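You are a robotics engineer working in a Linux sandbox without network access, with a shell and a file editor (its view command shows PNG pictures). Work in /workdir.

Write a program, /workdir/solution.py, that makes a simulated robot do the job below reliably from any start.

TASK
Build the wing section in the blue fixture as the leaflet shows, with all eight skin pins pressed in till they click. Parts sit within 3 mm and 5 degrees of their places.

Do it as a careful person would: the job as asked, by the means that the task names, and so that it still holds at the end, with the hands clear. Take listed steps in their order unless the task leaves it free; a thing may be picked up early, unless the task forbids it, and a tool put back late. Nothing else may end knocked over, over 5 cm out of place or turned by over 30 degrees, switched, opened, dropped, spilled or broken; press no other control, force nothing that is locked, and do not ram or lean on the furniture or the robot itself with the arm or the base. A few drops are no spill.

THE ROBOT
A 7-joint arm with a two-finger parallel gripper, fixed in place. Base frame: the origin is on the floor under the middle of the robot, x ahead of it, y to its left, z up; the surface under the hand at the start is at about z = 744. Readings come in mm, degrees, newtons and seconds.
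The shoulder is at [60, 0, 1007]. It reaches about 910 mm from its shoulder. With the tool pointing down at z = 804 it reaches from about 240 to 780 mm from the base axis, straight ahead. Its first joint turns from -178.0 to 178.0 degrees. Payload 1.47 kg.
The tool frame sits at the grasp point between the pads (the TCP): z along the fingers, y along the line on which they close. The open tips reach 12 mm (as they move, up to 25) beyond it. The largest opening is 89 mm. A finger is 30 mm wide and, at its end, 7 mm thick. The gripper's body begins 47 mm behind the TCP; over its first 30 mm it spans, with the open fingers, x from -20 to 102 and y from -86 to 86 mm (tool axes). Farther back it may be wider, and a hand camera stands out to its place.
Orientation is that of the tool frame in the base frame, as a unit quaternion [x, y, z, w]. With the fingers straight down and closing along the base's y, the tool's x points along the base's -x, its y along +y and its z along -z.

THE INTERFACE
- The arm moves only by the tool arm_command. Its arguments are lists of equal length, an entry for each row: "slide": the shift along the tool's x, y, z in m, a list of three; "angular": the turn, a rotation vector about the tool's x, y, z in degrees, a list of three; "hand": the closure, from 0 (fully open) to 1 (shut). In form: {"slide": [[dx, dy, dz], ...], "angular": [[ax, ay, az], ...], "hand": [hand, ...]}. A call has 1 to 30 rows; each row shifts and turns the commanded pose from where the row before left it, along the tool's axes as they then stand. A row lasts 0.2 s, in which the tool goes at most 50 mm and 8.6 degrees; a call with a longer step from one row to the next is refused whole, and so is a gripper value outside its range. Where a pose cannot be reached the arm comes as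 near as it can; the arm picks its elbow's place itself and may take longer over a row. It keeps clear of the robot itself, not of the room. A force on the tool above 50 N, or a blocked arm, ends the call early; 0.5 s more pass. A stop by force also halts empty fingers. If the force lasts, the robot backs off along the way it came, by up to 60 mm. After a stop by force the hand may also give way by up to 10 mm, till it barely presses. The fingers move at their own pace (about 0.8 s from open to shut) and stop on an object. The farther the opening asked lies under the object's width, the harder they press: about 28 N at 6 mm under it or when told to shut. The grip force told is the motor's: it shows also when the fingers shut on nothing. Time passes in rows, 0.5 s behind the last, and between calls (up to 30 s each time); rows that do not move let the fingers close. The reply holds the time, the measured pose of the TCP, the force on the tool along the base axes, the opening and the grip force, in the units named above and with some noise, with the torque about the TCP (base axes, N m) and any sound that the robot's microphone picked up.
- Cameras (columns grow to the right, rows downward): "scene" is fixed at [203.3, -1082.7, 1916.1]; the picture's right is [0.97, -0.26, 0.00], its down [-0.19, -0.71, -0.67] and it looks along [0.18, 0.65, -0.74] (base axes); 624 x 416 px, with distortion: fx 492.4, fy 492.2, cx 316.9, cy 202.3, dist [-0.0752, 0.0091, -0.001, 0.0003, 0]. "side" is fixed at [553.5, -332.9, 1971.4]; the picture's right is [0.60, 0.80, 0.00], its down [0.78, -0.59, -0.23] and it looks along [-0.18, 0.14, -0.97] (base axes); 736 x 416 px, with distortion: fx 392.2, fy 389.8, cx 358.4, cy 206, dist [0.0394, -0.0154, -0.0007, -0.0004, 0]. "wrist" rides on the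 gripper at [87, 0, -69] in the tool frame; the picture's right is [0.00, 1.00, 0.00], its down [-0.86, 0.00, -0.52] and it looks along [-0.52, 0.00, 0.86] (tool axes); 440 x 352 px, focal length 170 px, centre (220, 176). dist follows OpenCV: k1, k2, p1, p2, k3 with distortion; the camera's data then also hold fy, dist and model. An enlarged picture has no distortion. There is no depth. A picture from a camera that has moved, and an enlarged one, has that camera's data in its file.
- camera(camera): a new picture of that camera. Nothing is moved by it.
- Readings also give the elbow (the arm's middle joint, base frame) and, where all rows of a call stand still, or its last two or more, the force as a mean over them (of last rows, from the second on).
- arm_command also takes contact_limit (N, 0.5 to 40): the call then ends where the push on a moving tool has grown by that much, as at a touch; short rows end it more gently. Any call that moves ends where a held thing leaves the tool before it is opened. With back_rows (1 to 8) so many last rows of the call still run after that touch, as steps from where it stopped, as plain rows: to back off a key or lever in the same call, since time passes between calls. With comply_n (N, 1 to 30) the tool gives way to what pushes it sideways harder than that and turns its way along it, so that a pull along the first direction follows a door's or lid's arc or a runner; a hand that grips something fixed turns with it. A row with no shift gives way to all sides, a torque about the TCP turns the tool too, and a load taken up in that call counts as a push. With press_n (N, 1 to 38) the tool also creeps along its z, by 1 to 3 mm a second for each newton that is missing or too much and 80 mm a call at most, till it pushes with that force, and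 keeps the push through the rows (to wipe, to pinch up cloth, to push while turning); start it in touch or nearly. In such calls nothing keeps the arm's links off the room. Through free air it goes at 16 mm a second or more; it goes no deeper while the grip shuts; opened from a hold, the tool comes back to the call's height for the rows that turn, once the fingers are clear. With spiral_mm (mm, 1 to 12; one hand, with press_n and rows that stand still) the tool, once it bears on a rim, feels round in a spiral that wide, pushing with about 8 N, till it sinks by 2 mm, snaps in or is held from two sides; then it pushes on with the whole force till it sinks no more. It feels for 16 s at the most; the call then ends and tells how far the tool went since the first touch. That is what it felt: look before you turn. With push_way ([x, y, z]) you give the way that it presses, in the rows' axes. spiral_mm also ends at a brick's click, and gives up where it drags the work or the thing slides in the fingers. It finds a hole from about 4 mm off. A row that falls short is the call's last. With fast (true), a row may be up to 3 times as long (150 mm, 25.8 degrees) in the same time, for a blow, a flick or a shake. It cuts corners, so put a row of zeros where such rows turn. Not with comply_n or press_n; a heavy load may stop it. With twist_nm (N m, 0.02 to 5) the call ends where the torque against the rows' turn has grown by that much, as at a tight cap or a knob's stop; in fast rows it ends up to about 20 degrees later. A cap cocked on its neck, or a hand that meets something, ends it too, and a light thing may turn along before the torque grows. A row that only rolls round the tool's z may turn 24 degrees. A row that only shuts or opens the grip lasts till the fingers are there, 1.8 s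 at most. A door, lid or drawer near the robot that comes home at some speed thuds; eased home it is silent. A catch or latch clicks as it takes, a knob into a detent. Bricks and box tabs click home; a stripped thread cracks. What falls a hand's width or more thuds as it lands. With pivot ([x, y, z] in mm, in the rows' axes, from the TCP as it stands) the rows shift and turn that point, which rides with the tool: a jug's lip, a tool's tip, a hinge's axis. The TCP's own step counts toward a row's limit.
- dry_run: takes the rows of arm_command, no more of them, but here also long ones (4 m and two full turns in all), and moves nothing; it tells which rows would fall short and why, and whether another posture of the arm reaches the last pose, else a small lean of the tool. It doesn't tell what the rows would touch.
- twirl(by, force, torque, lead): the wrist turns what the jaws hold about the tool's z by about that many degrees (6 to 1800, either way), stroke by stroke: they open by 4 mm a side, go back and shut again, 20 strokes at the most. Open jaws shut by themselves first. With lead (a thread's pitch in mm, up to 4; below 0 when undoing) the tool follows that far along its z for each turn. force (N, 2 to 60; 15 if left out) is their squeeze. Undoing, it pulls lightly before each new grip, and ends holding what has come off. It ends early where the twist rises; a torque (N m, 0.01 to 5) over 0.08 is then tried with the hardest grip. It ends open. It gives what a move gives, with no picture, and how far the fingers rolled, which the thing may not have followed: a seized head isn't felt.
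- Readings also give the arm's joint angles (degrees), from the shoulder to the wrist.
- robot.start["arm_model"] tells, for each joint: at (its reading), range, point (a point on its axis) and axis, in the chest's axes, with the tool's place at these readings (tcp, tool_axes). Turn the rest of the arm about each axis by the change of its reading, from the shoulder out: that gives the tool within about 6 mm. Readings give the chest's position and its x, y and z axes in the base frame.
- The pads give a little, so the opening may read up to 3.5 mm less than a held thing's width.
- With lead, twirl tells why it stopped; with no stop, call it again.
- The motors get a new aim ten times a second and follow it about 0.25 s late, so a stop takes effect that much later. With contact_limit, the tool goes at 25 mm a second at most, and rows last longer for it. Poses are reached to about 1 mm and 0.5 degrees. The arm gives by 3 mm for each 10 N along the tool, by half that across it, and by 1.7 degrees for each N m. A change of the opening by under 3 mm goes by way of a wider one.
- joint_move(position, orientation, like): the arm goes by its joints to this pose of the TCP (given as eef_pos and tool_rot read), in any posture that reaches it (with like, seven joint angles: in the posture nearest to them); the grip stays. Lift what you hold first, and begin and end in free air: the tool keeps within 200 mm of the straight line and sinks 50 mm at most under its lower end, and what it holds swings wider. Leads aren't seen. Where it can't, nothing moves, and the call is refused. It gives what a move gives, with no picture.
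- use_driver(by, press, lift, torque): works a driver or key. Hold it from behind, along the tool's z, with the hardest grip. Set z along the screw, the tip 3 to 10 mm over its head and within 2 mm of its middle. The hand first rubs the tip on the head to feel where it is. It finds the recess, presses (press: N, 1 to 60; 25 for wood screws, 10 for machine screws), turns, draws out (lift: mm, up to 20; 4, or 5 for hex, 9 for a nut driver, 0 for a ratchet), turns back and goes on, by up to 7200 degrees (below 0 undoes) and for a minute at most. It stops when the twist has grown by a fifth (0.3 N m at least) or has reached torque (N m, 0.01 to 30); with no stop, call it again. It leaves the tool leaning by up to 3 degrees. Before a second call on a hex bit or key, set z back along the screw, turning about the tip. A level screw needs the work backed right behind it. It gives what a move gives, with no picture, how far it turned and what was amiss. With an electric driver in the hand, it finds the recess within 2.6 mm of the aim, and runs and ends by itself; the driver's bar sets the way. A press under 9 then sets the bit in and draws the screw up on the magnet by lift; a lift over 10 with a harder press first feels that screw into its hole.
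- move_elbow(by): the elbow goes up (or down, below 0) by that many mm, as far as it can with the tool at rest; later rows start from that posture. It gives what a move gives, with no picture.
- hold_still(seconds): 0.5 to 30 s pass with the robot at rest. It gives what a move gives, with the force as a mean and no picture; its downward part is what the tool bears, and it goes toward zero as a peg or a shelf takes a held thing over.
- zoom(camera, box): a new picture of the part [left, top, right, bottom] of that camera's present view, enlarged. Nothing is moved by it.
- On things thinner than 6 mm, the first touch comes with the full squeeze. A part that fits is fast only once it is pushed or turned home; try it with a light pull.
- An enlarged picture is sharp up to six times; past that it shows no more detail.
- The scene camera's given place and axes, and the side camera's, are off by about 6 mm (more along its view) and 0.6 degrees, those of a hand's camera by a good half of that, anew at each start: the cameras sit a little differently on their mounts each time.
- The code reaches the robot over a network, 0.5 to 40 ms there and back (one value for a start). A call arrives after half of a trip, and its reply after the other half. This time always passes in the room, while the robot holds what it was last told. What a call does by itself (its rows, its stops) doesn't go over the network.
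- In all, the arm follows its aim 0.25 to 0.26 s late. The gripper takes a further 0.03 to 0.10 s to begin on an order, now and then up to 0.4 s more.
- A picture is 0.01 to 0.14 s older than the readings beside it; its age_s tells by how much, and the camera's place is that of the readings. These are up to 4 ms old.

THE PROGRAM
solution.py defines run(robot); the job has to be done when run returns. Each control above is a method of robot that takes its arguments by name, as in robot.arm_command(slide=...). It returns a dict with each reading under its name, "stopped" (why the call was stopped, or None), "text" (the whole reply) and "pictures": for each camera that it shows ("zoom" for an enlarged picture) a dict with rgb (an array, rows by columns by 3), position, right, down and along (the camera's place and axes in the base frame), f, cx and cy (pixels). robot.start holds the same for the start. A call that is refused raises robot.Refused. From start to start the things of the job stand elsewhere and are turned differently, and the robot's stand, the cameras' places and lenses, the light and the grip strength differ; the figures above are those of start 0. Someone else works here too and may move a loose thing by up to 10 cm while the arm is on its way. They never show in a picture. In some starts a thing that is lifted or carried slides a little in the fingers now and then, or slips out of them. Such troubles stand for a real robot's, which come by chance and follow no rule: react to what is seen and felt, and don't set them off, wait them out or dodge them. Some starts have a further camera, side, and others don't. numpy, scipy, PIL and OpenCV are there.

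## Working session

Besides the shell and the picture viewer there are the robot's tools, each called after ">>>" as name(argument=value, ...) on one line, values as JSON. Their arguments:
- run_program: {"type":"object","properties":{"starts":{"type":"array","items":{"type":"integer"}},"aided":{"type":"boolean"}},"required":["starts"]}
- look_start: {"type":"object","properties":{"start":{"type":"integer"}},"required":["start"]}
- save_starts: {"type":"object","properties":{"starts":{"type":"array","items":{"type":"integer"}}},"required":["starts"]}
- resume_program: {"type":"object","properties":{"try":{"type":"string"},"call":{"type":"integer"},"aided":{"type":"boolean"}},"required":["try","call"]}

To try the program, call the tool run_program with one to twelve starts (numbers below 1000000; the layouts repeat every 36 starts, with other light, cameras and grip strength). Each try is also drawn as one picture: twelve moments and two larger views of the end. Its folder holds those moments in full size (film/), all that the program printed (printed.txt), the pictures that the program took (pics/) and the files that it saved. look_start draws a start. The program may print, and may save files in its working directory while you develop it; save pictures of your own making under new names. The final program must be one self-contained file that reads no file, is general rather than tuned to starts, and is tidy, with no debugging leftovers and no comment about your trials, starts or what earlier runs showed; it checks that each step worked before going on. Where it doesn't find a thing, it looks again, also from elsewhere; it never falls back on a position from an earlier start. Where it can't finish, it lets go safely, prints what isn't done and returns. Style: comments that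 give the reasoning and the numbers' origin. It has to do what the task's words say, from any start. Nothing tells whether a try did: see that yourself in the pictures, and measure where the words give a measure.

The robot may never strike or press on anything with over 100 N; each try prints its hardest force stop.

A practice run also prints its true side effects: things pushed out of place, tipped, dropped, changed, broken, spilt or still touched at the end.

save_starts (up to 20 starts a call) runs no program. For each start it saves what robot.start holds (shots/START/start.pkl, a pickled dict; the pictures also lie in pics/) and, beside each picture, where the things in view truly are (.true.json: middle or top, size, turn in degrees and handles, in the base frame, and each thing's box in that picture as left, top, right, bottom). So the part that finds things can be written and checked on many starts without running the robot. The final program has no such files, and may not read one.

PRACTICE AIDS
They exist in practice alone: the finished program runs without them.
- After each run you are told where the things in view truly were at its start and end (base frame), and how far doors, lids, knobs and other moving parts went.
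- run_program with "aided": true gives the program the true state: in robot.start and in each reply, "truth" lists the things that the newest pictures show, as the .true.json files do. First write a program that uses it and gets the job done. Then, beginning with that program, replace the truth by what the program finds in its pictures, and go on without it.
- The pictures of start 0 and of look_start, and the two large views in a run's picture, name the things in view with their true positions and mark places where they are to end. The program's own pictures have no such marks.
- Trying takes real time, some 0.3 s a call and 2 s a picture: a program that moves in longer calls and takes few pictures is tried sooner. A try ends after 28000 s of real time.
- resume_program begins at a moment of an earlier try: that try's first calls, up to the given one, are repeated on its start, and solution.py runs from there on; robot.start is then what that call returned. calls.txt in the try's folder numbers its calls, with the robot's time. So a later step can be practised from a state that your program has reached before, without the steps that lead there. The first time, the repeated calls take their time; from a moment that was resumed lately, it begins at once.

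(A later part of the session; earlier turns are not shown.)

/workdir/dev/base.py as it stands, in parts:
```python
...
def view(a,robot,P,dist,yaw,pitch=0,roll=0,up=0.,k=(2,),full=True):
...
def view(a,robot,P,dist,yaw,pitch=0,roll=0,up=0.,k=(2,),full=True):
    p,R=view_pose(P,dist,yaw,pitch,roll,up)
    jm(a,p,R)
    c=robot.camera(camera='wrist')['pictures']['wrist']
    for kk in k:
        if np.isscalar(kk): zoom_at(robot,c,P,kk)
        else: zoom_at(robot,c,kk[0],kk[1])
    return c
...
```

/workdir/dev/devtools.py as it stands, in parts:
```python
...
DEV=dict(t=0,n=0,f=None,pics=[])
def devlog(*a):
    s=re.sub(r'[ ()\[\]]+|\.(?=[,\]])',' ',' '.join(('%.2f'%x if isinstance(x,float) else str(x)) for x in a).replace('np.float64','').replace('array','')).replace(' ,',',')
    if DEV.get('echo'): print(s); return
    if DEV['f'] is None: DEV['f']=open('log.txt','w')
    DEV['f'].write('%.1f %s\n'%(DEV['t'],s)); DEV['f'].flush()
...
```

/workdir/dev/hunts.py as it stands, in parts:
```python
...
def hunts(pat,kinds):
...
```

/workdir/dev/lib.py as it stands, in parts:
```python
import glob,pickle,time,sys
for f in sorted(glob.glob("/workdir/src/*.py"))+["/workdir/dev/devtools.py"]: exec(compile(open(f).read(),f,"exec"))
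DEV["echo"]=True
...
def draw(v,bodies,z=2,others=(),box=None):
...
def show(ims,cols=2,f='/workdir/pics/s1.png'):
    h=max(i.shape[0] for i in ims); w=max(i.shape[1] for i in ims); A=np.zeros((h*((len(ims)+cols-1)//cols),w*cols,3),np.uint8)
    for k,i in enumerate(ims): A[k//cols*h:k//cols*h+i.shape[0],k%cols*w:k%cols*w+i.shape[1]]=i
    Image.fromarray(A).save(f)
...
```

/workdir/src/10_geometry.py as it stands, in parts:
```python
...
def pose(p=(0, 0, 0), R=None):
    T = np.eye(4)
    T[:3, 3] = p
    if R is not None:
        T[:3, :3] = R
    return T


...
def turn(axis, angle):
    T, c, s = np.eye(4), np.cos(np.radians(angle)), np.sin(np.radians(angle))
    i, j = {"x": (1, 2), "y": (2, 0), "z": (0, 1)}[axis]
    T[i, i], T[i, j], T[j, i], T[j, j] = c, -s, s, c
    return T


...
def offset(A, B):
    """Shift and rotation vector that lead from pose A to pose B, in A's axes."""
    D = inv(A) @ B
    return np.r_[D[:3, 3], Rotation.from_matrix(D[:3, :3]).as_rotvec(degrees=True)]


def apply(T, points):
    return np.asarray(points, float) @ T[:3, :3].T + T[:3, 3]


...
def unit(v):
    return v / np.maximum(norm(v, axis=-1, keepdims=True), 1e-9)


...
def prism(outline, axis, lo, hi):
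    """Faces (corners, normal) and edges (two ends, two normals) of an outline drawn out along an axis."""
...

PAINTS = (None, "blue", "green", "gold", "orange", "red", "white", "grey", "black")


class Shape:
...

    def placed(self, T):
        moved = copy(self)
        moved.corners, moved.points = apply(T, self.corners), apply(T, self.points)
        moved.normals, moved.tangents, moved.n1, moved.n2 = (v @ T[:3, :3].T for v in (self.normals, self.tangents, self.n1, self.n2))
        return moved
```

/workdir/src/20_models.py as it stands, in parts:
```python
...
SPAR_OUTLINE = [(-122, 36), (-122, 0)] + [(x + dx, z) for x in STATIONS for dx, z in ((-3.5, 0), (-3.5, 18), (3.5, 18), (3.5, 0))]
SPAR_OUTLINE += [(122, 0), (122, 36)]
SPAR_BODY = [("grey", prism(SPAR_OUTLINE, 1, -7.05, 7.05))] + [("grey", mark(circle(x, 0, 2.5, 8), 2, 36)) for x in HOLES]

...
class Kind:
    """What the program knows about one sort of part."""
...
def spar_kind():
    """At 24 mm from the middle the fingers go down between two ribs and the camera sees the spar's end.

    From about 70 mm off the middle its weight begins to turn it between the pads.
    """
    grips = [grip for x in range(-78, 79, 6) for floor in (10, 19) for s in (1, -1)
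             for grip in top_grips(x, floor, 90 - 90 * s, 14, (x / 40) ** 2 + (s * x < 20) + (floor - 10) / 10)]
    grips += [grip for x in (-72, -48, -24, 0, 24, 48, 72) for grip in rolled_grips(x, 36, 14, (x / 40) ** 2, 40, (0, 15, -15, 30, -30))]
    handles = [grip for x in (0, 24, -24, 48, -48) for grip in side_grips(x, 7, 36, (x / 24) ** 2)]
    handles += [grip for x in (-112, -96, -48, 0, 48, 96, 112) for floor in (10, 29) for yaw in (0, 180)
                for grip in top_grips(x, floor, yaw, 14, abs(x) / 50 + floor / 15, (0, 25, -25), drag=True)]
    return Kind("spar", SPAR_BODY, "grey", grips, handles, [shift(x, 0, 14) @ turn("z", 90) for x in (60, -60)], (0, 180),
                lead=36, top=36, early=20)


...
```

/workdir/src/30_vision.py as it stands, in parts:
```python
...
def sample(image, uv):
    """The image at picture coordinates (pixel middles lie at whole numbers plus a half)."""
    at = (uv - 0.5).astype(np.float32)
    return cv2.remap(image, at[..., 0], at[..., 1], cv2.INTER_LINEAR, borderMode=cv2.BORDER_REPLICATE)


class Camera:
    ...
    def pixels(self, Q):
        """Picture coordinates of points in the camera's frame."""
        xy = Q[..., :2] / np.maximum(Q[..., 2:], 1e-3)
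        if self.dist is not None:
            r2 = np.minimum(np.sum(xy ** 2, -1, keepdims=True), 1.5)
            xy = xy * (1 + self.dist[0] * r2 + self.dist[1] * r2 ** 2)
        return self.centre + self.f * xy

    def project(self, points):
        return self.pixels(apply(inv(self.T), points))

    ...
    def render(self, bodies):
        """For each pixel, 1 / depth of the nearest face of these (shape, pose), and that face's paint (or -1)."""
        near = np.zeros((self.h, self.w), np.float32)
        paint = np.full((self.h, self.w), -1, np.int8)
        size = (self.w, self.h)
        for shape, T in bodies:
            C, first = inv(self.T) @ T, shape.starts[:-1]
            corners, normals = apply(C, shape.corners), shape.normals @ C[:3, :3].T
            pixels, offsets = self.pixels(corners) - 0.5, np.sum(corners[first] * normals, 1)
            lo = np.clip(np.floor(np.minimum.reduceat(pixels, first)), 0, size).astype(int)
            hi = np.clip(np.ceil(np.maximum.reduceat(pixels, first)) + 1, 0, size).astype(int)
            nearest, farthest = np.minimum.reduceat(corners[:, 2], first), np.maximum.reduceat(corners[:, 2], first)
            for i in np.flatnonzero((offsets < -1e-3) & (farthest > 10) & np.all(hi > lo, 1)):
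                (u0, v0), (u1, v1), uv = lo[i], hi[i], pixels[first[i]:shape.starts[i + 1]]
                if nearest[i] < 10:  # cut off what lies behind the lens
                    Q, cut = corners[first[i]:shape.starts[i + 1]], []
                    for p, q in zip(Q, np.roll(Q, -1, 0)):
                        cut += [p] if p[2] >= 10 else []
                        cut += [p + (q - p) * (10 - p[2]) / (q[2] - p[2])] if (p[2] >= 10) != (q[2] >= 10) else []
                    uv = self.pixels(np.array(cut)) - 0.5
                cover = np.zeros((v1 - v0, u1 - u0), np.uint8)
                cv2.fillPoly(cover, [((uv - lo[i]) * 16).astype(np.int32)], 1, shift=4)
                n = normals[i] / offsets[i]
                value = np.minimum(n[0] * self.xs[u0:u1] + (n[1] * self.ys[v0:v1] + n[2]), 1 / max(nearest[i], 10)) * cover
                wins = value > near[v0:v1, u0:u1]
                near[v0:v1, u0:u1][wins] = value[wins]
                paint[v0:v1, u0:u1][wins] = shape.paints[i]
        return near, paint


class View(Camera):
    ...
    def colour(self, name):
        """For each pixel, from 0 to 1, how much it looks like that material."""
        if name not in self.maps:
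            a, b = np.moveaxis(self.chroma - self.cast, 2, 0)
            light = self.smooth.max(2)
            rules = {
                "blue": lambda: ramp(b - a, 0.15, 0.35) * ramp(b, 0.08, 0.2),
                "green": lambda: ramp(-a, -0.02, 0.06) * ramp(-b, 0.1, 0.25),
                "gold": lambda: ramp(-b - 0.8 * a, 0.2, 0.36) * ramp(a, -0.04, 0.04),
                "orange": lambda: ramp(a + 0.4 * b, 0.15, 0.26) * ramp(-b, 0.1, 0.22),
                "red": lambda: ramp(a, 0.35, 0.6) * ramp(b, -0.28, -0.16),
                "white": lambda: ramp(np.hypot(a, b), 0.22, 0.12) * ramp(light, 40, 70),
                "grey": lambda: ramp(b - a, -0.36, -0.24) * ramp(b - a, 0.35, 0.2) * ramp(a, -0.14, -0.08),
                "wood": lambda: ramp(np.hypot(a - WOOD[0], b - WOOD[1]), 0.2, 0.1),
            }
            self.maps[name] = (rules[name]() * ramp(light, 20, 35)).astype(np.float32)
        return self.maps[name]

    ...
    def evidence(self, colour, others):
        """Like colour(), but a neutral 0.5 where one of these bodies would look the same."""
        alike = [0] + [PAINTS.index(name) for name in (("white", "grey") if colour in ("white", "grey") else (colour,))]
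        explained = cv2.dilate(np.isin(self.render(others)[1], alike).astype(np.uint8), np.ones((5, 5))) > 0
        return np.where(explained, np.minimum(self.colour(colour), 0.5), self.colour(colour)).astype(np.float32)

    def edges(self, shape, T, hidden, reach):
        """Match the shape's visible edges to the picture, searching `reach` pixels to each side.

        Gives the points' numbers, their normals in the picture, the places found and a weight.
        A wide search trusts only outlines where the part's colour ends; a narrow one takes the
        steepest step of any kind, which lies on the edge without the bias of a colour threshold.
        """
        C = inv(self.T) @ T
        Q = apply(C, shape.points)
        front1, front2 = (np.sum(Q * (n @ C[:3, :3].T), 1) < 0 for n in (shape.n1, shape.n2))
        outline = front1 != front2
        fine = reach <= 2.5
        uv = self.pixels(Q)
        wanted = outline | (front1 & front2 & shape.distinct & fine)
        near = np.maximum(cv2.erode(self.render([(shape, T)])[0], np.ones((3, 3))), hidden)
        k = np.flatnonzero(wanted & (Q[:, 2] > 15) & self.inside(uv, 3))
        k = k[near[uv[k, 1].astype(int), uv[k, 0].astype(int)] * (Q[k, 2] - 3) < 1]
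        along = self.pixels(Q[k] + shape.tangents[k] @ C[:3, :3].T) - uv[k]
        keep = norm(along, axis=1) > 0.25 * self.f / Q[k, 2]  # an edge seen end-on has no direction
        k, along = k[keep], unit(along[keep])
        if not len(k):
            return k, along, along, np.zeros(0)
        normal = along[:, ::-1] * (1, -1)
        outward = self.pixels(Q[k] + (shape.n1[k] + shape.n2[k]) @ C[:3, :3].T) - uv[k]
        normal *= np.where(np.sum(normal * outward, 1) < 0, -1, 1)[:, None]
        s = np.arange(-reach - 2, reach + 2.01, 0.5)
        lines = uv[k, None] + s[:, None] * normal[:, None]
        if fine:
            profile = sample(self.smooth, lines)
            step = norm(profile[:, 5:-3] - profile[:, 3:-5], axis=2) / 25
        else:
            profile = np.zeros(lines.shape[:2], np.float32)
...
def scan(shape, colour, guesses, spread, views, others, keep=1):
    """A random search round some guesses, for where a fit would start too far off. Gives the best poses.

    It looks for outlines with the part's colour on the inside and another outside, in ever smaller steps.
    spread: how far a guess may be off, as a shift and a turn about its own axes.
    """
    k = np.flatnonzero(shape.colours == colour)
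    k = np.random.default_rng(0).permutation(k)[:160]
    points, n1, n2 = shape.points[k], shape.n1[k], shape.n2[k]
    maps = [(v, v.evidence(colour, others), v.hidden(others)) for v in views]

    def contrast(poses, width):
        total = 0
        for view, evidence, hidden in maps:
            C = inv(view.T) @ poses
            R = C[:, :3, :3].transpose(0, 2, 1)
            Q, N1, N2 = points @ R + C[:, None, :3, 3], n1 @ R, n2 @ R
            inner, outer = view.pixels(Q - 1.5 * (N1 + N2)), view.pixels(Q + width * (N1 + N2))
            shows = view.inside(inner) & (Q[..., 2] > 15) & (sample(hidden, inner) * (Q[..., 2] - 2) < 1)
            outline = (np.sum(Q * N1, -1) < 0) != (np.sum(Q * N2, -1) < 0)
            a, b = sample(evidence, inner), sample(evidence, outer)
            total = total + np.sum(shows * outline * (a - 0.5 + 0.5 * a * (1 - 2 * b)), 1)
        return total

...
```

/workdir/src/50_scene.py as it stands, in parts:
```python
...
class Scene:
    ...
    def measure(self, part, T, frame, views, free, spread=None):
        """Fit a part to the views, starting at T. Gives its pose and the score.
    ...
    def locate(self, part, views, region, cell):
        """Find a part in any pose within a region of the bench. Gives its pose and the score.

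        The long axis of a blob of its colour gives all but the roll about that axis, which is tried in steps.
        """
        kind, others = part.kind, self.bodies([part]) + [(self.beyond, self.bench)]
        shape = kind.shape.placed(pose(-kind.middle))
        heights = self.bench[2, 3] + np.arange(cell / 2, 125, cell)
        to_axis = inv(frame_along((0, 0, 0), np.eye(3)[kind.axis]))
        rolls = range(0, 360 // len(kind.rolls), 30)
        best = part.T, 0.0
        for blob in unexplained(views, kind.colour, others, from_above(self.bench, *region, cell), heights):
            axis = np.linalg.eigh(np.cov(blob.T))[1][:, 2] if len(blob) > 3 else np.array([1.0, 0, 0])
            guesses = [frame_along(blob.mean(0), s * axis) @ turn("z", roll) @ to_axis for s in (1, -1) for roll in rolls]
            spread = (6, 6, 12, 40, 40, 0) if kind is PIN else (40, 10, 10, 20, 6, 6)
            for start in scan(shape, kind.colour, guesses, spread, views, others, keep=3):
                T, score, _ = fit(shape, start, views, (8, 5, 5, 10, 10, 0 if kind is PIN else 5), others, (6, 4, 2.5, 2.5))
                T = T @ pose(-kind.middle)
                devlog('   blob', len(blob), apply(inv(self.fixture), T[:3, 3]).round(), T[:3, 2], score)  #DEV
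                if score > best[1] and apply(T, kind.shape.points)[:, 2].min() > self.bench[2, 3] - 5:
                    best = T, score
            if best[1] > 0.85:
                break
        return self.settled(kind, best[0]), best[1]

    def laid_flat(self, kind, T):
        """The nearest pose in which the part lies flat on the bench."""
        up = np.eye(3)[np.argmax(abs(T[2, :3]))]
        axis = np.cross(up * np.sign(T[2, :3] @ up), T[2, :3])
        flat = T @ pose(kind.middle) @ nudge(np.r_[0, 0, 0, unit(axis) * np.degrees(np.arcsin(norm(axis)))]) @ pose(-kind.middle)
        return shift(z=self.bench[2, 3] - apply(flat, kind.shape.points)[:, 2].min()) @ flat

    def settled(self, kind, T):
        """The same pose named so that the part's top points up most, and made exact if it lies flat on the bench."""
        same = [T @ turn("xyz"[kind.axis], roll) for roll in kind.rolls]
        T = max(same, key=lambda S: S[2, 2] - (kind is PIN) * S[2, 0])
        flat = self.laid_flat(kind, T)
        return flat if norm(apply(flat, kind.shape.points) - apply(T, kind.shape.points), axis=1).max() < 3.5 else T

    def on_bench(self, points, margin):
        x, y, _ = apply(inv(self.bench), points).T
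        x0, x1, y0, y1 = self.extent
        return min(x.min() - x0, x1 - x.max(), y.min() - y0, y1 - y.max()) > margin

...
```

```bash
cd /workdir; cp -r src old/src_0400; python3 - <<'E'
import re
def sub(f,a,b,n=1):
    s=open(f).read(); assert s.count(a)>=1,(f,a); s=s.replace(a,b) if n==0 else s.replace(a,b,n); open(f,'w').write(s)
g='src/10_geometry.py'; v='src/30_vision.py'; m='src/20_models.py'
sub(g,'''PAINTS = (None, "blue", "green", "gold", "orange", "red", "white", "grey", "black")
''','''PAINTS = (None, "blue", "green", "gold", "orange", "red", "white", "grey", "polished", "black")
SKYWARD = 0.6  # a polished face looks grey only if its normal points up this much; otherwise it mirrors the bench
''')
sub(g,'''    def placed(self, T):
        moved = copy(self)''','''    def outline(self, k, C, up):
        """Of the edge points k, at the pose or poses C in a camera's frame whose vertical is `up`: their places,
        whether they bound the body's colour, whether both their faces show, and the way out of the colour."""
        R = np.swapaxes(C[..., :3, :3], -1, -2)
        Q, N1, N2 = self.points[k] @ R + C[..., None, :3, 3], self.n1[k] @ R, self.n2[k] @ R
        front1, front2 = np.sum(Q * N1, -1) < 0, np.sum(Q * N2, -1) < 0
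        matt = self.colours[k] != "polished"
        plain1, plain2 = front1 & (matt | (N1 @ up > SKYWARD)), front2 & (matt | (N2 @ up > SKYWARD))
        out = np.where((front1 & front2)[..., None], np.where(plain1[..., None], N2, N1), N1 + N2)
        return Q, plain1 != plain2, front1, front2, out

    def placed(self, T):
        moved = copy(self)''')
sub(v,'''            nearest, farthest = np.minimum''','''            paints = shape.paints * ((shape.paints != PAINTS.index("polished")) | (shape.normals @ T[2, :3] > SKYWARD))
            nearest, farthest = np.minimum''')
sub(v,"[wins] = shape.paints[i]","[wins] = paints[i]")
sub(v,'''            self.maps[name] = (rules[name]()''','''            rules["polished"] = rules["grey"]
            self.maps[name] = (rules[name]()''')
sub(v,'''        alike = [0] + [PAINTS.index(name) for name in (("white", "grey") if colour in ("white", "grey") else (colour,))]
''','''        pale = ("white", "grey", "polished")
        alike = [0] + [PAINTS.index(name) for name in (pale if colour in pale else (colour,))]
''')
sub(v,'''        Q = apply(C, shape.points)
        front1, front2 = (np.sum(Q * (n @ C[:3, :3].T), 1) < 0 for n in (shape.n1, shape.n2))
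        outline = front1 != front2
        fine = reach <= 2.5
        uv = self.pixels(Q)
        wanted = outline | (front1 & front2 & shape.distinct & fine)
''','''        Q, outline, front1, front2, out = shape.outline(slice(None), C, self.T[2, :3])
        fine = reach <= 2.5
        uv = self.pixels(Q)
        wanted = (front1 != front2) | (front1 & front2 & shape.distinct) if fine else outline
''')
sub(v,"self.pixels(Q[k] + (shape.n1[k] + shape.n2[k]) @ C[:3, :3].T) - uv[k]","self.pixels(Q[k] + out[k]) - uv[k]")
sub(v,'''    points, n1, n2 = shape.points[k], shape.n1[k], shape.n2[k]
''','')
sub(v,'''            C = inv(view.T) @ poses
            R = C[:, :3, :3].transpose(0, 2, 1)
            Q, N1, N2 = points @ R + C[:, None, :3, 3], n1 @ R, n2 @ R
            inner, outer = view.pixels(Q - 1.5 * (N1 + N2)), view.pixels(Q + width * (N1 + N2))
''','''            Q, outline, _, _, out = shape.outline(k, inv(view.T) @ poses, view.T[2, :3])
            inner, outer = view.pixels(Q - 1.5 * out), view.pixels(Q + width * out)
''')
sub(v,'''            outline = (np.sum(Q * N1, -1) < 0) != (np.sum(Q * N2, -1) < 0)
''','')
sub(m,'''SPAR_BODY = [("grey", prism(SPAR_OUTLINE, 1, -7.05, 7.05))] + [("grey", mark''','''SPAR_BODY = [("polished", prism(SPAR_OUTLINE, 1, -7.05, 7.05))] + [("polished", mark''')
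sub(m,'Kind("spar", SPAR_BODY, "grey"','Kind("spar", SPAR_BODY, "polished"')
E
python3 dev/hunts.py 013 spar
```

```text
013_start48 350.4 spar old [  44. -162.   -5.] [ 0.8 -0.6 -0. ] 0.81 truth 0.58 -0.51 0.26 51.00 90 | new [  44. -162.   -5.] [ 0.78 -0.63  0.  ] 0.83 6.5s
013_start49 571.1 spar old [143. -20.  -1.] [ 1.  -0.1 -0.1] 0.72 truth -0.18 1.8 0.89 86.00 90 | new [143. -20.  -5.] [ 1.   -0.07  0.  ] 0.83 5.2s
013_start50 290.0 spar old [  33. -220.  -12.] [-0.  0.  1.] 0.74 truth 0.07 -0.2 0.08 43.00 0 | new [  33. -220.  -12.] [ 0. -0.  1.] 0.85 6.3s
013_start51 285.4 spar old [  39. -224.   24.] [-0. -0. -1.] 0.64 truth 0.01 -0.15 -0.65 2.00 0 | new [  38. -218.  -10.] [ 0.01 -0.18  0.98] 0.73 5.2s
013_start52 338.1 spar old [ -49. -178.   24.] [ 0.  0. -1.] 0.62 truth -0.67 -0.49 -0.04 -9.00 0 | new [ -49. -177.  -12.] [-0.  0.  1.] 0.82 5.5s
013_start55 396.7 spar old [ 109. -115.   16.] [ 0.6 -0.5  0.6] 0.68 truth 0.26 4.68 -0.93 41.00 77 | new [ 109. -114.   18.] [ 0.67 -0.7   0.22] 0.92 2.5s
013_start55 451.0 spar old [ 108. -112.   17.] [ 0.7 -0.7  0.2] 0.89 truth -0.55 -0.39 0.36 40.00 77 | new [ 108. -112.   17.] [ 0.66 -0.72  0.22] 0.92 2.4s
013_start55 500.7 spar old [ 118. -115.   14.] [-0.3  0.6  0.7] 0.89 truth 0.34 -0.25 0.06 40.00 43 | new [ 118. -115.   14.] [-0.32  0.6   0.73] 0.9 2.3s
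013_start55 575.9 spar old [  60. -168.   24.] [ 0. -0. -1.] 0.67 truth 0.08 0.41 -0.7 7.00 0 | new [  59. -166.  -12.] [-0. -0.  1.] 0.84 4.2s
013_start72 286.4 spar old [  18. -209.   24.] [-0. -0. -1.] 0.65 truth 0.43 -0.65 -0.13 -5.00 0 | new [  19. -201.  -12.] [-0.02 -0.21  0.98] 0.79 5.4s
013_start77 282.5 spar old [ -57. -246.   24.] [ 0. -0. -1.] 0.59 truth -0.34 -0.33 -0.1 -173.00 0 | new [ -58. -244.  -12.] [0. 0. 1.] 0.76 5.5s
013_start77 336.3 spar old [ -64. -246.  -12.] [-0.  0.  1.] 0.65 truth -7.32 0.85 0.1 -173.00 0 | new [ -58. -243.  -12.] [-0. -0.  1.] 0.79 5.5s
013_start80 487.2 spar old [  43. -181.   24.] [ 0. -0. -1.] 0.64 truth 0.54 -0.12 0.48 -4.00 0 | new [  43. -179.  -12.] [-0.  0.  1.] 0.82 5.1s
013_start80 546.5 spar old [ 320. -410.  -12.] [ 0. -0.  1.] 0.75 truth -0.23 2.71 -0.48 -88.00 0 | new [ 320. -410.  -12.] [ 0. -0.  1.] 0.87 3.6s
013_start83 281.2 spar old [  34. -128.   48.] [0.2 1.  0.2] 0.87 truth 0.28 0.32 0.39 -12.00 81 | new [  34. -128.   48.] [0.24 0.96 0.15] 0.88 2.2s
```

```bash
cd /workdir; cat > dev/ed.py <<'E'
def sub(f,a,b):
    f='/workdir/src/'+{'g':'10_geometry','m':'20_models','v':'30_vision','a':'40_arm','s':'50_scene','j':'60_job','h':'00_head'}[f]+'.py'
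    s=open(f).read(); assert s.count(a)==1,(s.count(a),f,a); open(f,'w').write(s.replace(a,b))
E
python3 - <<'E'
exec(open('dev/ed.py').read())
sub('s','''        return self.settled(kind, best[0]), best[1]
''','''        # Of the poses that look the same, name the one whose top points up most. Lying flat is likeliest.
        T = max((best[0] @ turn("xyz"[kind.axis], roll) for roll in kind.rolls), key=lambda S: S[2, 2] - (kind is PIN) * S[2, 0])
        flat = self.laid_flat(kind, T)
        flat, score = self.measure(part, flat, pose(apply(flat, kind.middle)), views, (5, 5, 1, 0.1, 0.1, 3))
        devlog('   flat', score, best[1])  #DEV
        if score > best[1] - 0.04 and norm(offset(flat, self.laid_flat(kind, flat))) < 2.5:
            return self.laid_flat(kind, flat), score
        return T, best[1]
''')
s=open('src/50_scene.py').read(); a=s.index('    def settled'); b=s.index('    def on_bench'); open('src/50_scene.py','w').write(s[:a]+s[b:])
E
python3 dev/hunts.py 013 spar,stringer,skin,pin | cut -c5-170
```

```text
start48 350.4 spar old [  44. -162.   -5.] [ 0.8 -0.6 -0. ] 0.81 truth 0.58 -0.51 0.26 51.00 90 | new [  44. -162.   -5.] [ 0.78 -0.63 -0.  ] 0.82 6.2s
start49 571.1 spar old [143. -20.  -1.] [ 1.  -0.1 -0.1] 0.72 truth -0.18 1.8 0.89 86.00 90 | new [143. -20.  -5.] [ 1.   -0.07  0.  ] 0.84 5.4s
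start50 290.0 spar old [  33. -220.  -12.] [-0.  0.  1.] 0.74 truth 0.07 -0.2 0.08 43.00 0 | new [  33. -220.  -12.] [ 0. -0.  1.] 0.88 5.8s
start50 593.1 pin old [  -4. -378.   -6.] [-0.7 -0.7  0. ] 0.75 truth -0.13 0.41 0.21 133.00 90 | new [  -4. -378.   -6.] [-0.73 -0.68 -0.  ] 0.74 2.1s
start51 285.4 spar old [  39. -224.   24.] [-0. -0. -1.] 0.64 truth 0.01 -0.15 -0.65 2.00 0 | new [  38. -224.  -12.] [-0.  0.  1.] 0.86 5.5s
start52 338.1 spar old [ -49. -178.   24.] [ 0.  0. -1.] 0.62 truth -0.67 -0.49 -0.04 -9.00 0 | new [ -49. -178.  -12.] [-0. -0.  1.] 0.88 6.5s
start53 365.9 stringer old [ 28. 515.  -6.] [ 0. -0.  1.] 0.92 truth 0.11 0.73 0.69 34.00 0 | new [ 29. 515.  -6.] [0. 0. 1.] 0.91 2.0s
start53 468.5 pin old [  67. -224.   -6.] [ 0.7  0.7 -0. ] 0.68 truth -0.74 -0.11 0.16 135.00 90 | new [  67. -224.   -6.] [0.71 0.7  0.  ] 0.68 2.0s
start53 526.3 pin old [ 111. -214.   -6.] [ 0.2  1.  -0. ] 0.67 truth -0.74 0.12 3.24 -9.00 90 | new [ 111. -214.   -6.] [ 0.16  0.99 -0.  ] 0.67 1.7s
start53 582.1 pin old [ 113. -214.   -6.] [ 0.2  1.  -0. ] 0.7 truth -0.74 -0.45 -0.4 170.00 90 | new [ 113. -214.   -6.] [0.16 0.99 0.  ] 0.7 1.7s
start53 639.6 pin old [ 111. -214.   -6.] [ 0.2  1.  -0. ] 0.63 truth -0.74 -0.67 2.73 -9.00 90 | new [ 132. -198.   -6.] [-0.16 -0.99 -0.  ] 0.68 1.7s
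start54 336.7 stringer old [ 80. 231.  14.] [0.  0.3 1. ] 0.88 truth -0.57 0.03 0.57 32.00 17 | new [ 80. 231.  14.] [0.02 0.27 0.96] 0.88 2.3s
start54 439.4 skin old [   8. -323.  -10.] [ 0. -0.  1.] 0.79 truth -0.27 0.62 -3.02 4.00 0 | new [  29. -321.  -12.] [0. 0. 1.] 0.62 6.3s
start54 553.7 pin old [ 118. -252.   -6.] [-0.5 -0.9  0. ] 0.71 truth -24.34 40.7 198.87 0.00 0 | new [ 118. -252.   -6.] [-0.48 -0.88  0.  ] 0.7 1.8s
start54 662.6 pin old [  91. -390.   -6.] [ 0.9 -0.4  0. ] 0.65 truth 0.66 0.77 -0.48 68.00 90 | new [  91. -389.   -6.] [ 0.93 -0.37  0.  ] 0.67 1.6s
start54 719.9 pin old [ 110. -410.   -6.] [-0.9  0.4  0. ] 0.66 truth 0.66 -0.12 0.46 -111.00 90 | new [ 110. -410.   -6.] [-0.93  0.37 -0.  ] 0.65 1.8s
start55 396.7 spar old [ 109. -115.   16.] [ 0.6 -0.5  0.6] 0.68 truth 0.26 4.68 -0.93 41.00 77 | new [ 109. -114.   18.] [ 0.67 -0.7   0.22] 0.92 2.3s
start55 451.0 spar old [ 108. -112.   17.] [ 0.7 -0.7  0.2] 0.89 truth -0.55 -0.39 0.36 40.00 77 | new [ 108. -112.   17.] [ 0.66 -0.72  0.22] 0.92 2.4s
start55 500.7 spar old [ 118. -115.   14.] [-0.3  0.6  0.7] 0.89 truth 0.34 -0.25 0.06 40.00 43 | new [ 118. -115.   14.] [-0.32  0.6   0.73] 0.9 2.3s
start55 575.9 spar old [  60. -168.   24.] [ 0. -0. -1.] 0.67 truth 0.08 0.41 -0.7 7.00 0 | new [  59. -168.  -12.] [-0. -0.  1.] 0.9 4.2s
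start72 286.4 spar old [  18. -209.   24.] [-0. -0. -1.] 0.65 truth 0.43 -0.65 -0.13 -5.00 0 | new [  18. -209.  -12.] [-0. -0.  1.] 0.85 6.0s
start77 282.5 spar old [ -57. -246.   24.] [ 0. -0. -1.] 0.59 truth -0.34 -0.33 -0.1 -173.00 0 | new [ -57. -246.  -12.] [ 0. -0.  1.] 0.85 6.3s
start77 336.3 spar old [ -64. -246.  -12.] [-0.  0.  1.] 0.65 truth -7.32 0.85 0.1 -173.00 0 | new [ -57. -246.  -12.] [-0. -0.  1.] 0.86 6.0s
start77 481.3 stringer old [ 12. 392.  -6.] [-0. -0.  1.] 0.86 truth -1.42 0.96 0.1 3.00 0 | new [ 12. 392.  -6.] [-0.  0.  1.] 0.87 2.5s
start77 527.1 stringer old [ 36. 301.  16.] [ 0. -0.  1.] 0.9 truth -0.01 0.3 0.05 24.00 90 | new [ 36. 301.  16.] [ 0.   -0.01  1.  ] 0.9 2.2s
start77 606.5 skin old [  -9. -358.   -2.] [0.  0.1 1. ] 0.57 truth -15.62 -0.77 -10.11 -1.00 0 | new [ -25. -357.  -12.] [ 0. -0.  1.] 0.95 6.7s
start80 487.2 spar old [  43. -181.   24.] [ 0. -0. -1.] 0.64 truth 0.54 -0.12 0.48 -4.00 0 | new [  42. -181.  -12.] [-0. -0.  1.] 0.86 6.3s
start80 546.5 spar old [ 320. -410.  -12.] [ 0. -0.  1.] 0.75 truth -0.23 2.71 -0.48 -88.00 0 | new [ 317. -410.  -12.] [ 0. -0.  1.] 0.88 4.2s
start83 281.2 spar old [  34. -128.   48.] [0.2 1.  0.2] 0.87 truth 0.28 0.32 0.39 -12.00 81 | new [  34. -128.   48.] [0.24 0.96 0.15] 0.88 2.5s
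start83 392.6 stringer old [109. 417.  -6.] [ 0. -0.  1.] 0.93 truth -0.1 0.32 0.68 52.00 0 | new [109. 417.  -5.] [ 0.05 -0.04  1.  ] 0.93 2.6s
start83 580.6 pin old [  61. -218.   -6.] [ 0.4 -0.9  0. ] 0.73 truth -0.73 0.42 0.36 22.00 90 | new [  61. -218.   -6.] [ 0.38 -0.93 -0.  ] 0.73 2.0s
```

```bash
cd /workdir; python3 dev/hunts.py 013 rib | cut -c5-170
```

```text
start48 85.7 rib old [ 21. -25.  16.] [ 0.7 -0.7 -0. ] 0.85 truth 0.1 -0.05 -0.14 -86.00 90 | new [ 21. -25.  16.] [ 0.72 -0.69 -0.  ] 0.84 2.2s
start48 137.9 rib old [-38.  -6.  15.] [ 0.6 -0.8  0. ] 0.85 truth 0.69 0.18 -0.38 -91.00 90 | new [-38.  -6.  15.] [ 0.65 -0.76  0.  ] 0.85 2.5s
start49 88.4 rib old [-14. 175.  13.] [-0.  1. -0.] 0.86 truth 1.14 0.06 -0.11 119.00 90 | new [-14. 175.  13.] [-0.04  1.   -0.01] 0.86 2.6s
start49 166.7 rib old [-20.  24.  15.] [-0.5  0.9  0. ] 0.87 truth 1.37 0.36 0.26 -24.00 90 | new [-20.  24.  15.] [-0.47  0.88 -0.  ] 0.87 3.0s
start49 221.0 rib old [ -7. 180.  13.] [-0.  1. -0.] 0.85 truth 0.88 0.56 -0.36 92.00 90 | new [ -7. 180.  13.] [-0.  1. -0.] 0.85 6.2s
start49 299.6 rib old [ -9. 265.  -4.] [0. 0. 1.] 0.85 truth 0.91 0.14 -0.18 -90.00 0 | new [ -9. 265.  -4.] [0. 0. 1.] 0.85 4.5s
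start49 417.6 rib old [ -8. 332.  -4.] [0. 0. 1.] 0.86 truth 1.08 0.48 -0.18 -90.00 0 | new [ -8. 332.  -4.] [0. 0. 1.] 0.86 3.0s
start50 97.3 rib old [ -0. 172. -11.] [ 0.3 -0.3  0.9] 0.88 truth 0.97 0.37 0.16 -46.00 25 | new [ -0. 172. -11.] [ 0.29 -0.3   0.91] 0.88 3.3s
start51 91.1 rib old [ -6. 197.  -4.] [ 0. -0.  1.] 0.84 truth 1.26 -0.03 0.4 -90.00 0 | new [ -6. 197.  -4.] [ 0. -0.  1.] 0.85 7.0s
start52 114.8 rib old [  3. 202.  13.] [-0.1  1.   0. ] 0.88 truth 0.8 -0.28 0.25 -158.00 90 | new [  3. 202.  13.] [-0.06  1.    0.  ] 0.88 2.8s
start53 118.0 rib old [  5. 152. -10.] [-0.6  0.6  0.6] 0.87 truth 1.4 -0.33 0.21 -45.00 53 | new [  5. 152. -10.] [-0.56  0.57  0.6 ] 0.87 2.5s
start54 88.7 rib old [25. 48.  4.] [ 0. -0.  1.] 0.88 truth 1.58 0.07 0.73 -90.00 3 | new [25. 48.  4.] [ 0.05 -0.    1.  ] 0.88 2.5s
start55 92.5 rib old [20. 95.  9.] [0.  0.6 0.8] 0.9 truth 1.9 -0.59 0.52 -89.00 33 | new [20. 95.  9.] [0.01 0.55 0.84] 0.9 2.9s
start55 136.4 rib old [21. 95.  9.] [0.  0.6 0.8] 0.9 truth 1.96 -0.59 0.56 -89.00 33 | new [21. 95.  9.] [0.01 0.55 0.84] 0.9 2.8s
start55 234.4 rib old [29. 72. 15.] [ 0.1 -1.   0. ] 0.9 truth 1.49 0.88 -0.19 -22.00 90 | new [29. 72. 15.] [ 0.07 -1.    0.01] 0.9 2.9s
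start72 90.8 rib old [26. 36. 15.] [ 0. -1. -0.] 0.88 truth 1.58 0.33 0.64 148.00 90 | new [26. 36. 15.] [ 0.03 -1.   -0.  ] 0.88 3.0s
start77 120.9 rib old [ 11. 161. -12.] [0. 0. 1.] 0.8 truth 2.12 -0.1 0.1 -90.00 0 | new [ 11. 160. -12.] [-0.  0.  1.] 0.79 7.0s
start80 112.7 rib old [-16. 235.  13.] [ 0. -1.  0.] 0.88 truth 0.59 -0.21 -0.63 57.00 90 | new [-16. 235.  13.] [ 0.04 -1.    0.  ] 0.88 3.4s
start80 162.6 rib old [ -7. 229.  12.] [-0. -1.  0.] 0.88 truth 0.74 -0.09 -0.3 46.00 90 | new [ -7. 229.  12.] [-0.   -1.    0.01] 0.88 2.6s
start80 264.3 rib old [ -8. 295.  13.] [-0.2 -1.   0. ] 0.86 truth 0.63 -0.11 0.15 83.00 90 | new [ -8. 295.  13.] [-0.15 -0.99  0.  ] 0.86 3.3s
start80 321.0 rib old [-52. 386.  -9.] [-0.4  0.9 -0. ] 0.84 truth 1.82 -0.43 0.54 -47.00 90 | new [-52. 386.  -9.] [-0.41  0.91  0.  ] 0.85 4.7s
start83 91.9 rib old [  6. 103.  12.] [0. 0. 1.] 0.87 truth 1.72 -0.28 0.7 -45.00 0 | new [  6. 103.  12.] [0. 0. 1.] 0.87 2.9s
```

```bash
cd /workdir; cat > dev/u2.py <<'E'
exec(open('dev/hunts.py').read().split("if __name__")[0])
ims=[]
for a in sys.argv[1:]:
  pat,tt=a.split(':')
  for run,t,sc,part,close,far,p,z,score,tr in hunts(pat,['pin']):
    if abs(t-float(tt))>1: continue
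    m=p+z*12; r=50
    T,s=sc.locate(part,close,(m[0]-r,m[0]+r,m[1]-r,m[1]+r),2)
    for v in close:
        u,w=v.project(apply(T,PIN.middle)).astype(int); b=(max(u-60,0),max(w-60,0),u+60,w+60)
        ims.append(draw(v,[(PIN.shape,T)],3,[],b))
show(ims,4)
E
python3 dev/u2.py 013_start53:639.6 013_start53:526.3 013_start54:662.6 | grep -v "^ *$" | head -40
```

```text
Traceback (most recent call last):
  File "/workdir/dev/u2.py", line 1, in <module>
    exec(open('dev/hunts.py').read().split("if __name__")[0])
    ~~~~^^^^^^^^^^^^^^^^^^^^^^^^^^^^^^^^^^^^^^^^^^^^^^^^^^^^^
  File "<string>", line 1
    exec(open('dev/t5.py').read().split("
                                        ^
SyntaxError: unterminated string literal (detected at line 1)
```

View /workdir/pics/s1.png

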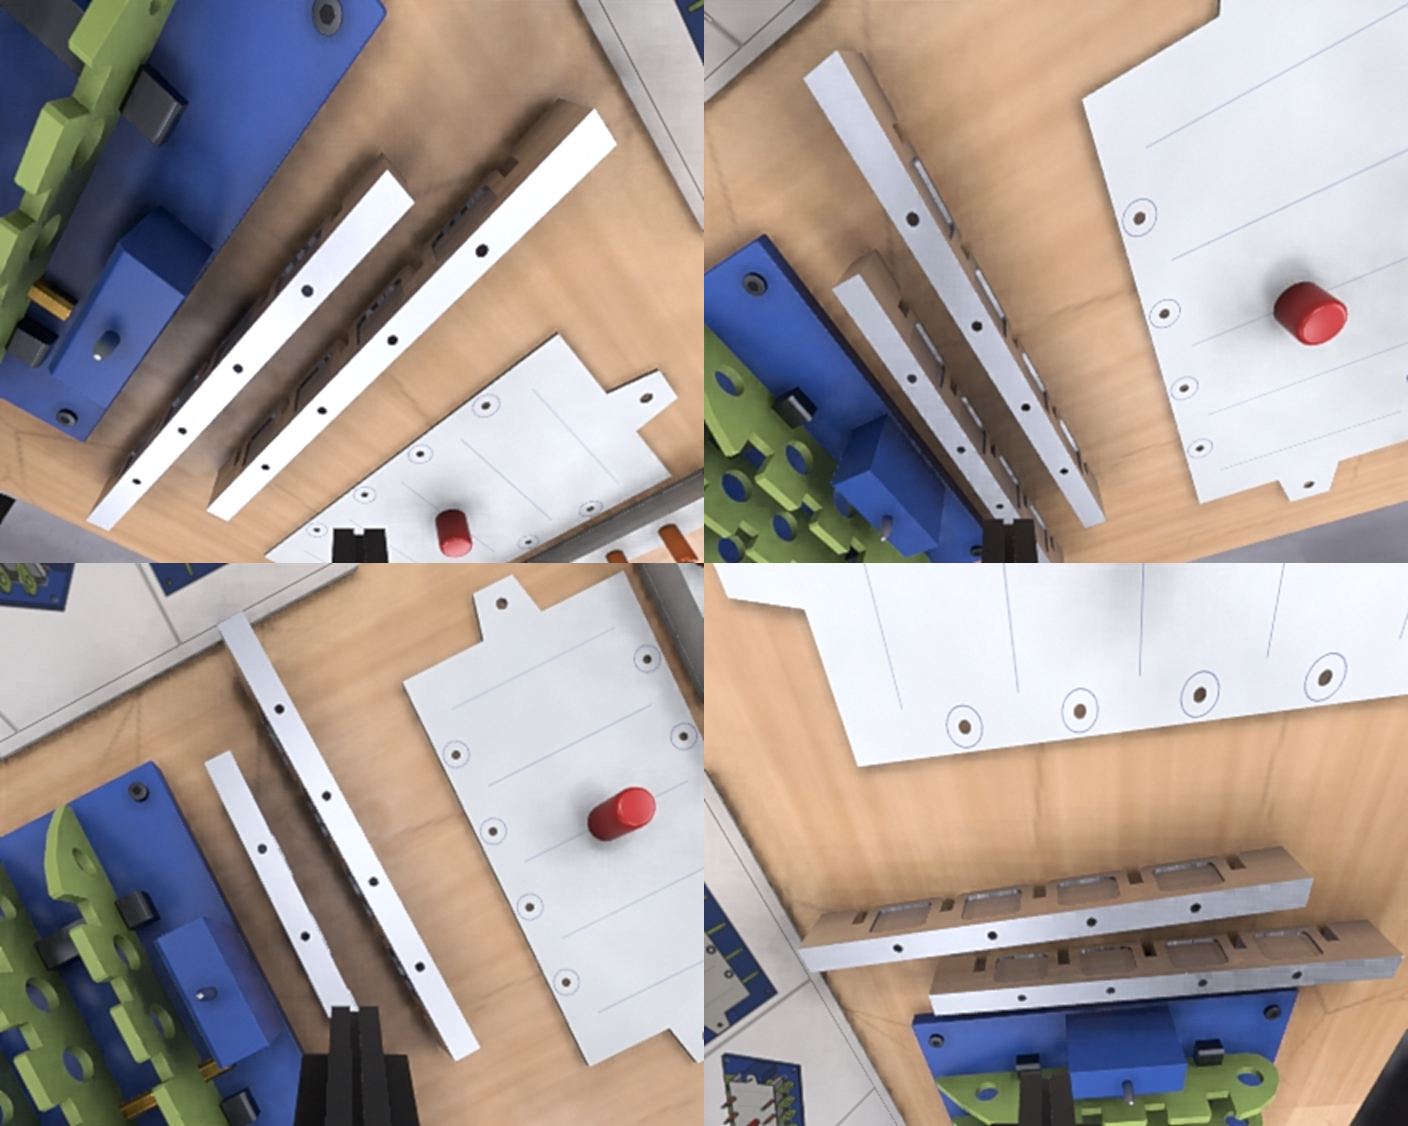

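```bash
cd /workdir; sed -i "1s/.*/exec(open('dev\/hunts.py').read().rsplit('if __name__',1)[0])/" dev/u2.py; python3 dev/u2.py 013_start53:639.6 013_start53:526.3 013_start54:662.6 | grep -v "^ *$" | head -40
```

```text
 blob 578 111. -214. -6  0.15 0.99 -0.04 0.64
 blob 578 132. -198. -7  -0.16 -0.99 0.03 0.68
 flat 0.68 0.68
 blob 608 132. -199. -5  -0.16 -0.98 -0.12 0.60
 blob 608 111. -214. -6  0.16 0.99 -0.03 0.67
 flat 0.67 0.67
 blob 484 115. -398. -6  -0.93 0.36 -0.03 0.63
 blob 484 91. -390. -5  0.94 -0.35 -0.07 0.64
 flat 0.67 0.64
```

View /workdir/pics/s1.png

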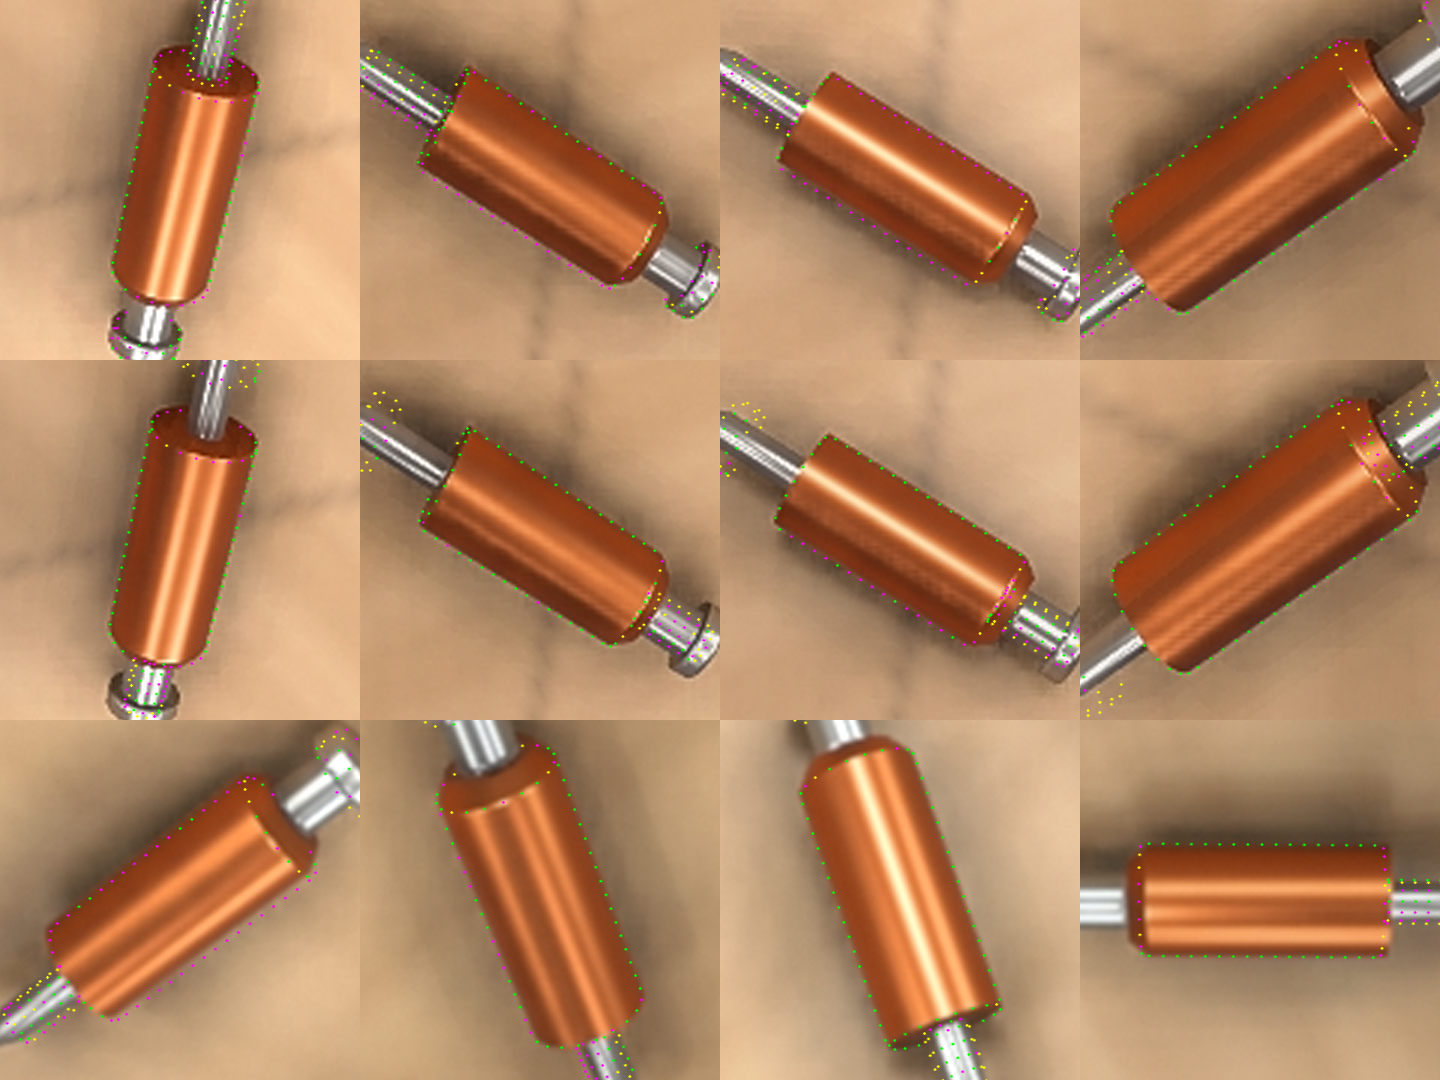

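```bash
cd /workdir; cat > dev/u3.py <<'E'
exec(open('dev/hunts.py').read().rsplit('if __name__',1)[0])
ims=[]
for pat,tt in (('013_start53',639.6),('013_start54',662.6),('013_start50',593.1)):
  for run,t,sc,part,close,far,p,z,score,tr in hunts(pat,['pin']):
    if abs(t-float(tt))>1: continue
    m=p+z*12; r=50
    T,s=sc.locate(part,close,(m[0]-r,m[0]+r,m[1]-r,m[1]+r),2)
    # resample in the plane through the axis that faces each camera
    for v in close[1:4:2]:
        c=apply(T,(0,0,12)); a=T[:3,2]; side=unit(np.cross(a,c-v.T[:3,3])); S=14
        zz=np.arange(-22,44,1/S); rr=np.arange(-9,9,1/S); P=T[:3,3]+zz[None,:,None]*a+rr[:,None,None]*side
        im=sample(v.rgb,v.project(P)).astype(np.uint8).copy()
        for q in range(-20,44,2): im[:8+8*(q%10==0),int((q+22)*S)]=(255,0,255)
        for q in range(-8,9,1): im[int((q+9)*S),:8+8*(q%2==0)]=(255,0,255)
        ims.append(im); print(np.degrees(np.arccos(abs(unit(c-v.T[:3,3])@a))))
show(ims,1)
E
python3 dev/u3.py | grep -v "blob\|flat"
```

```text
81.21841665096386
72.2768375990352
64.57551626733789
89.53307040600095
68.58150963583206
82.40966073400935
```

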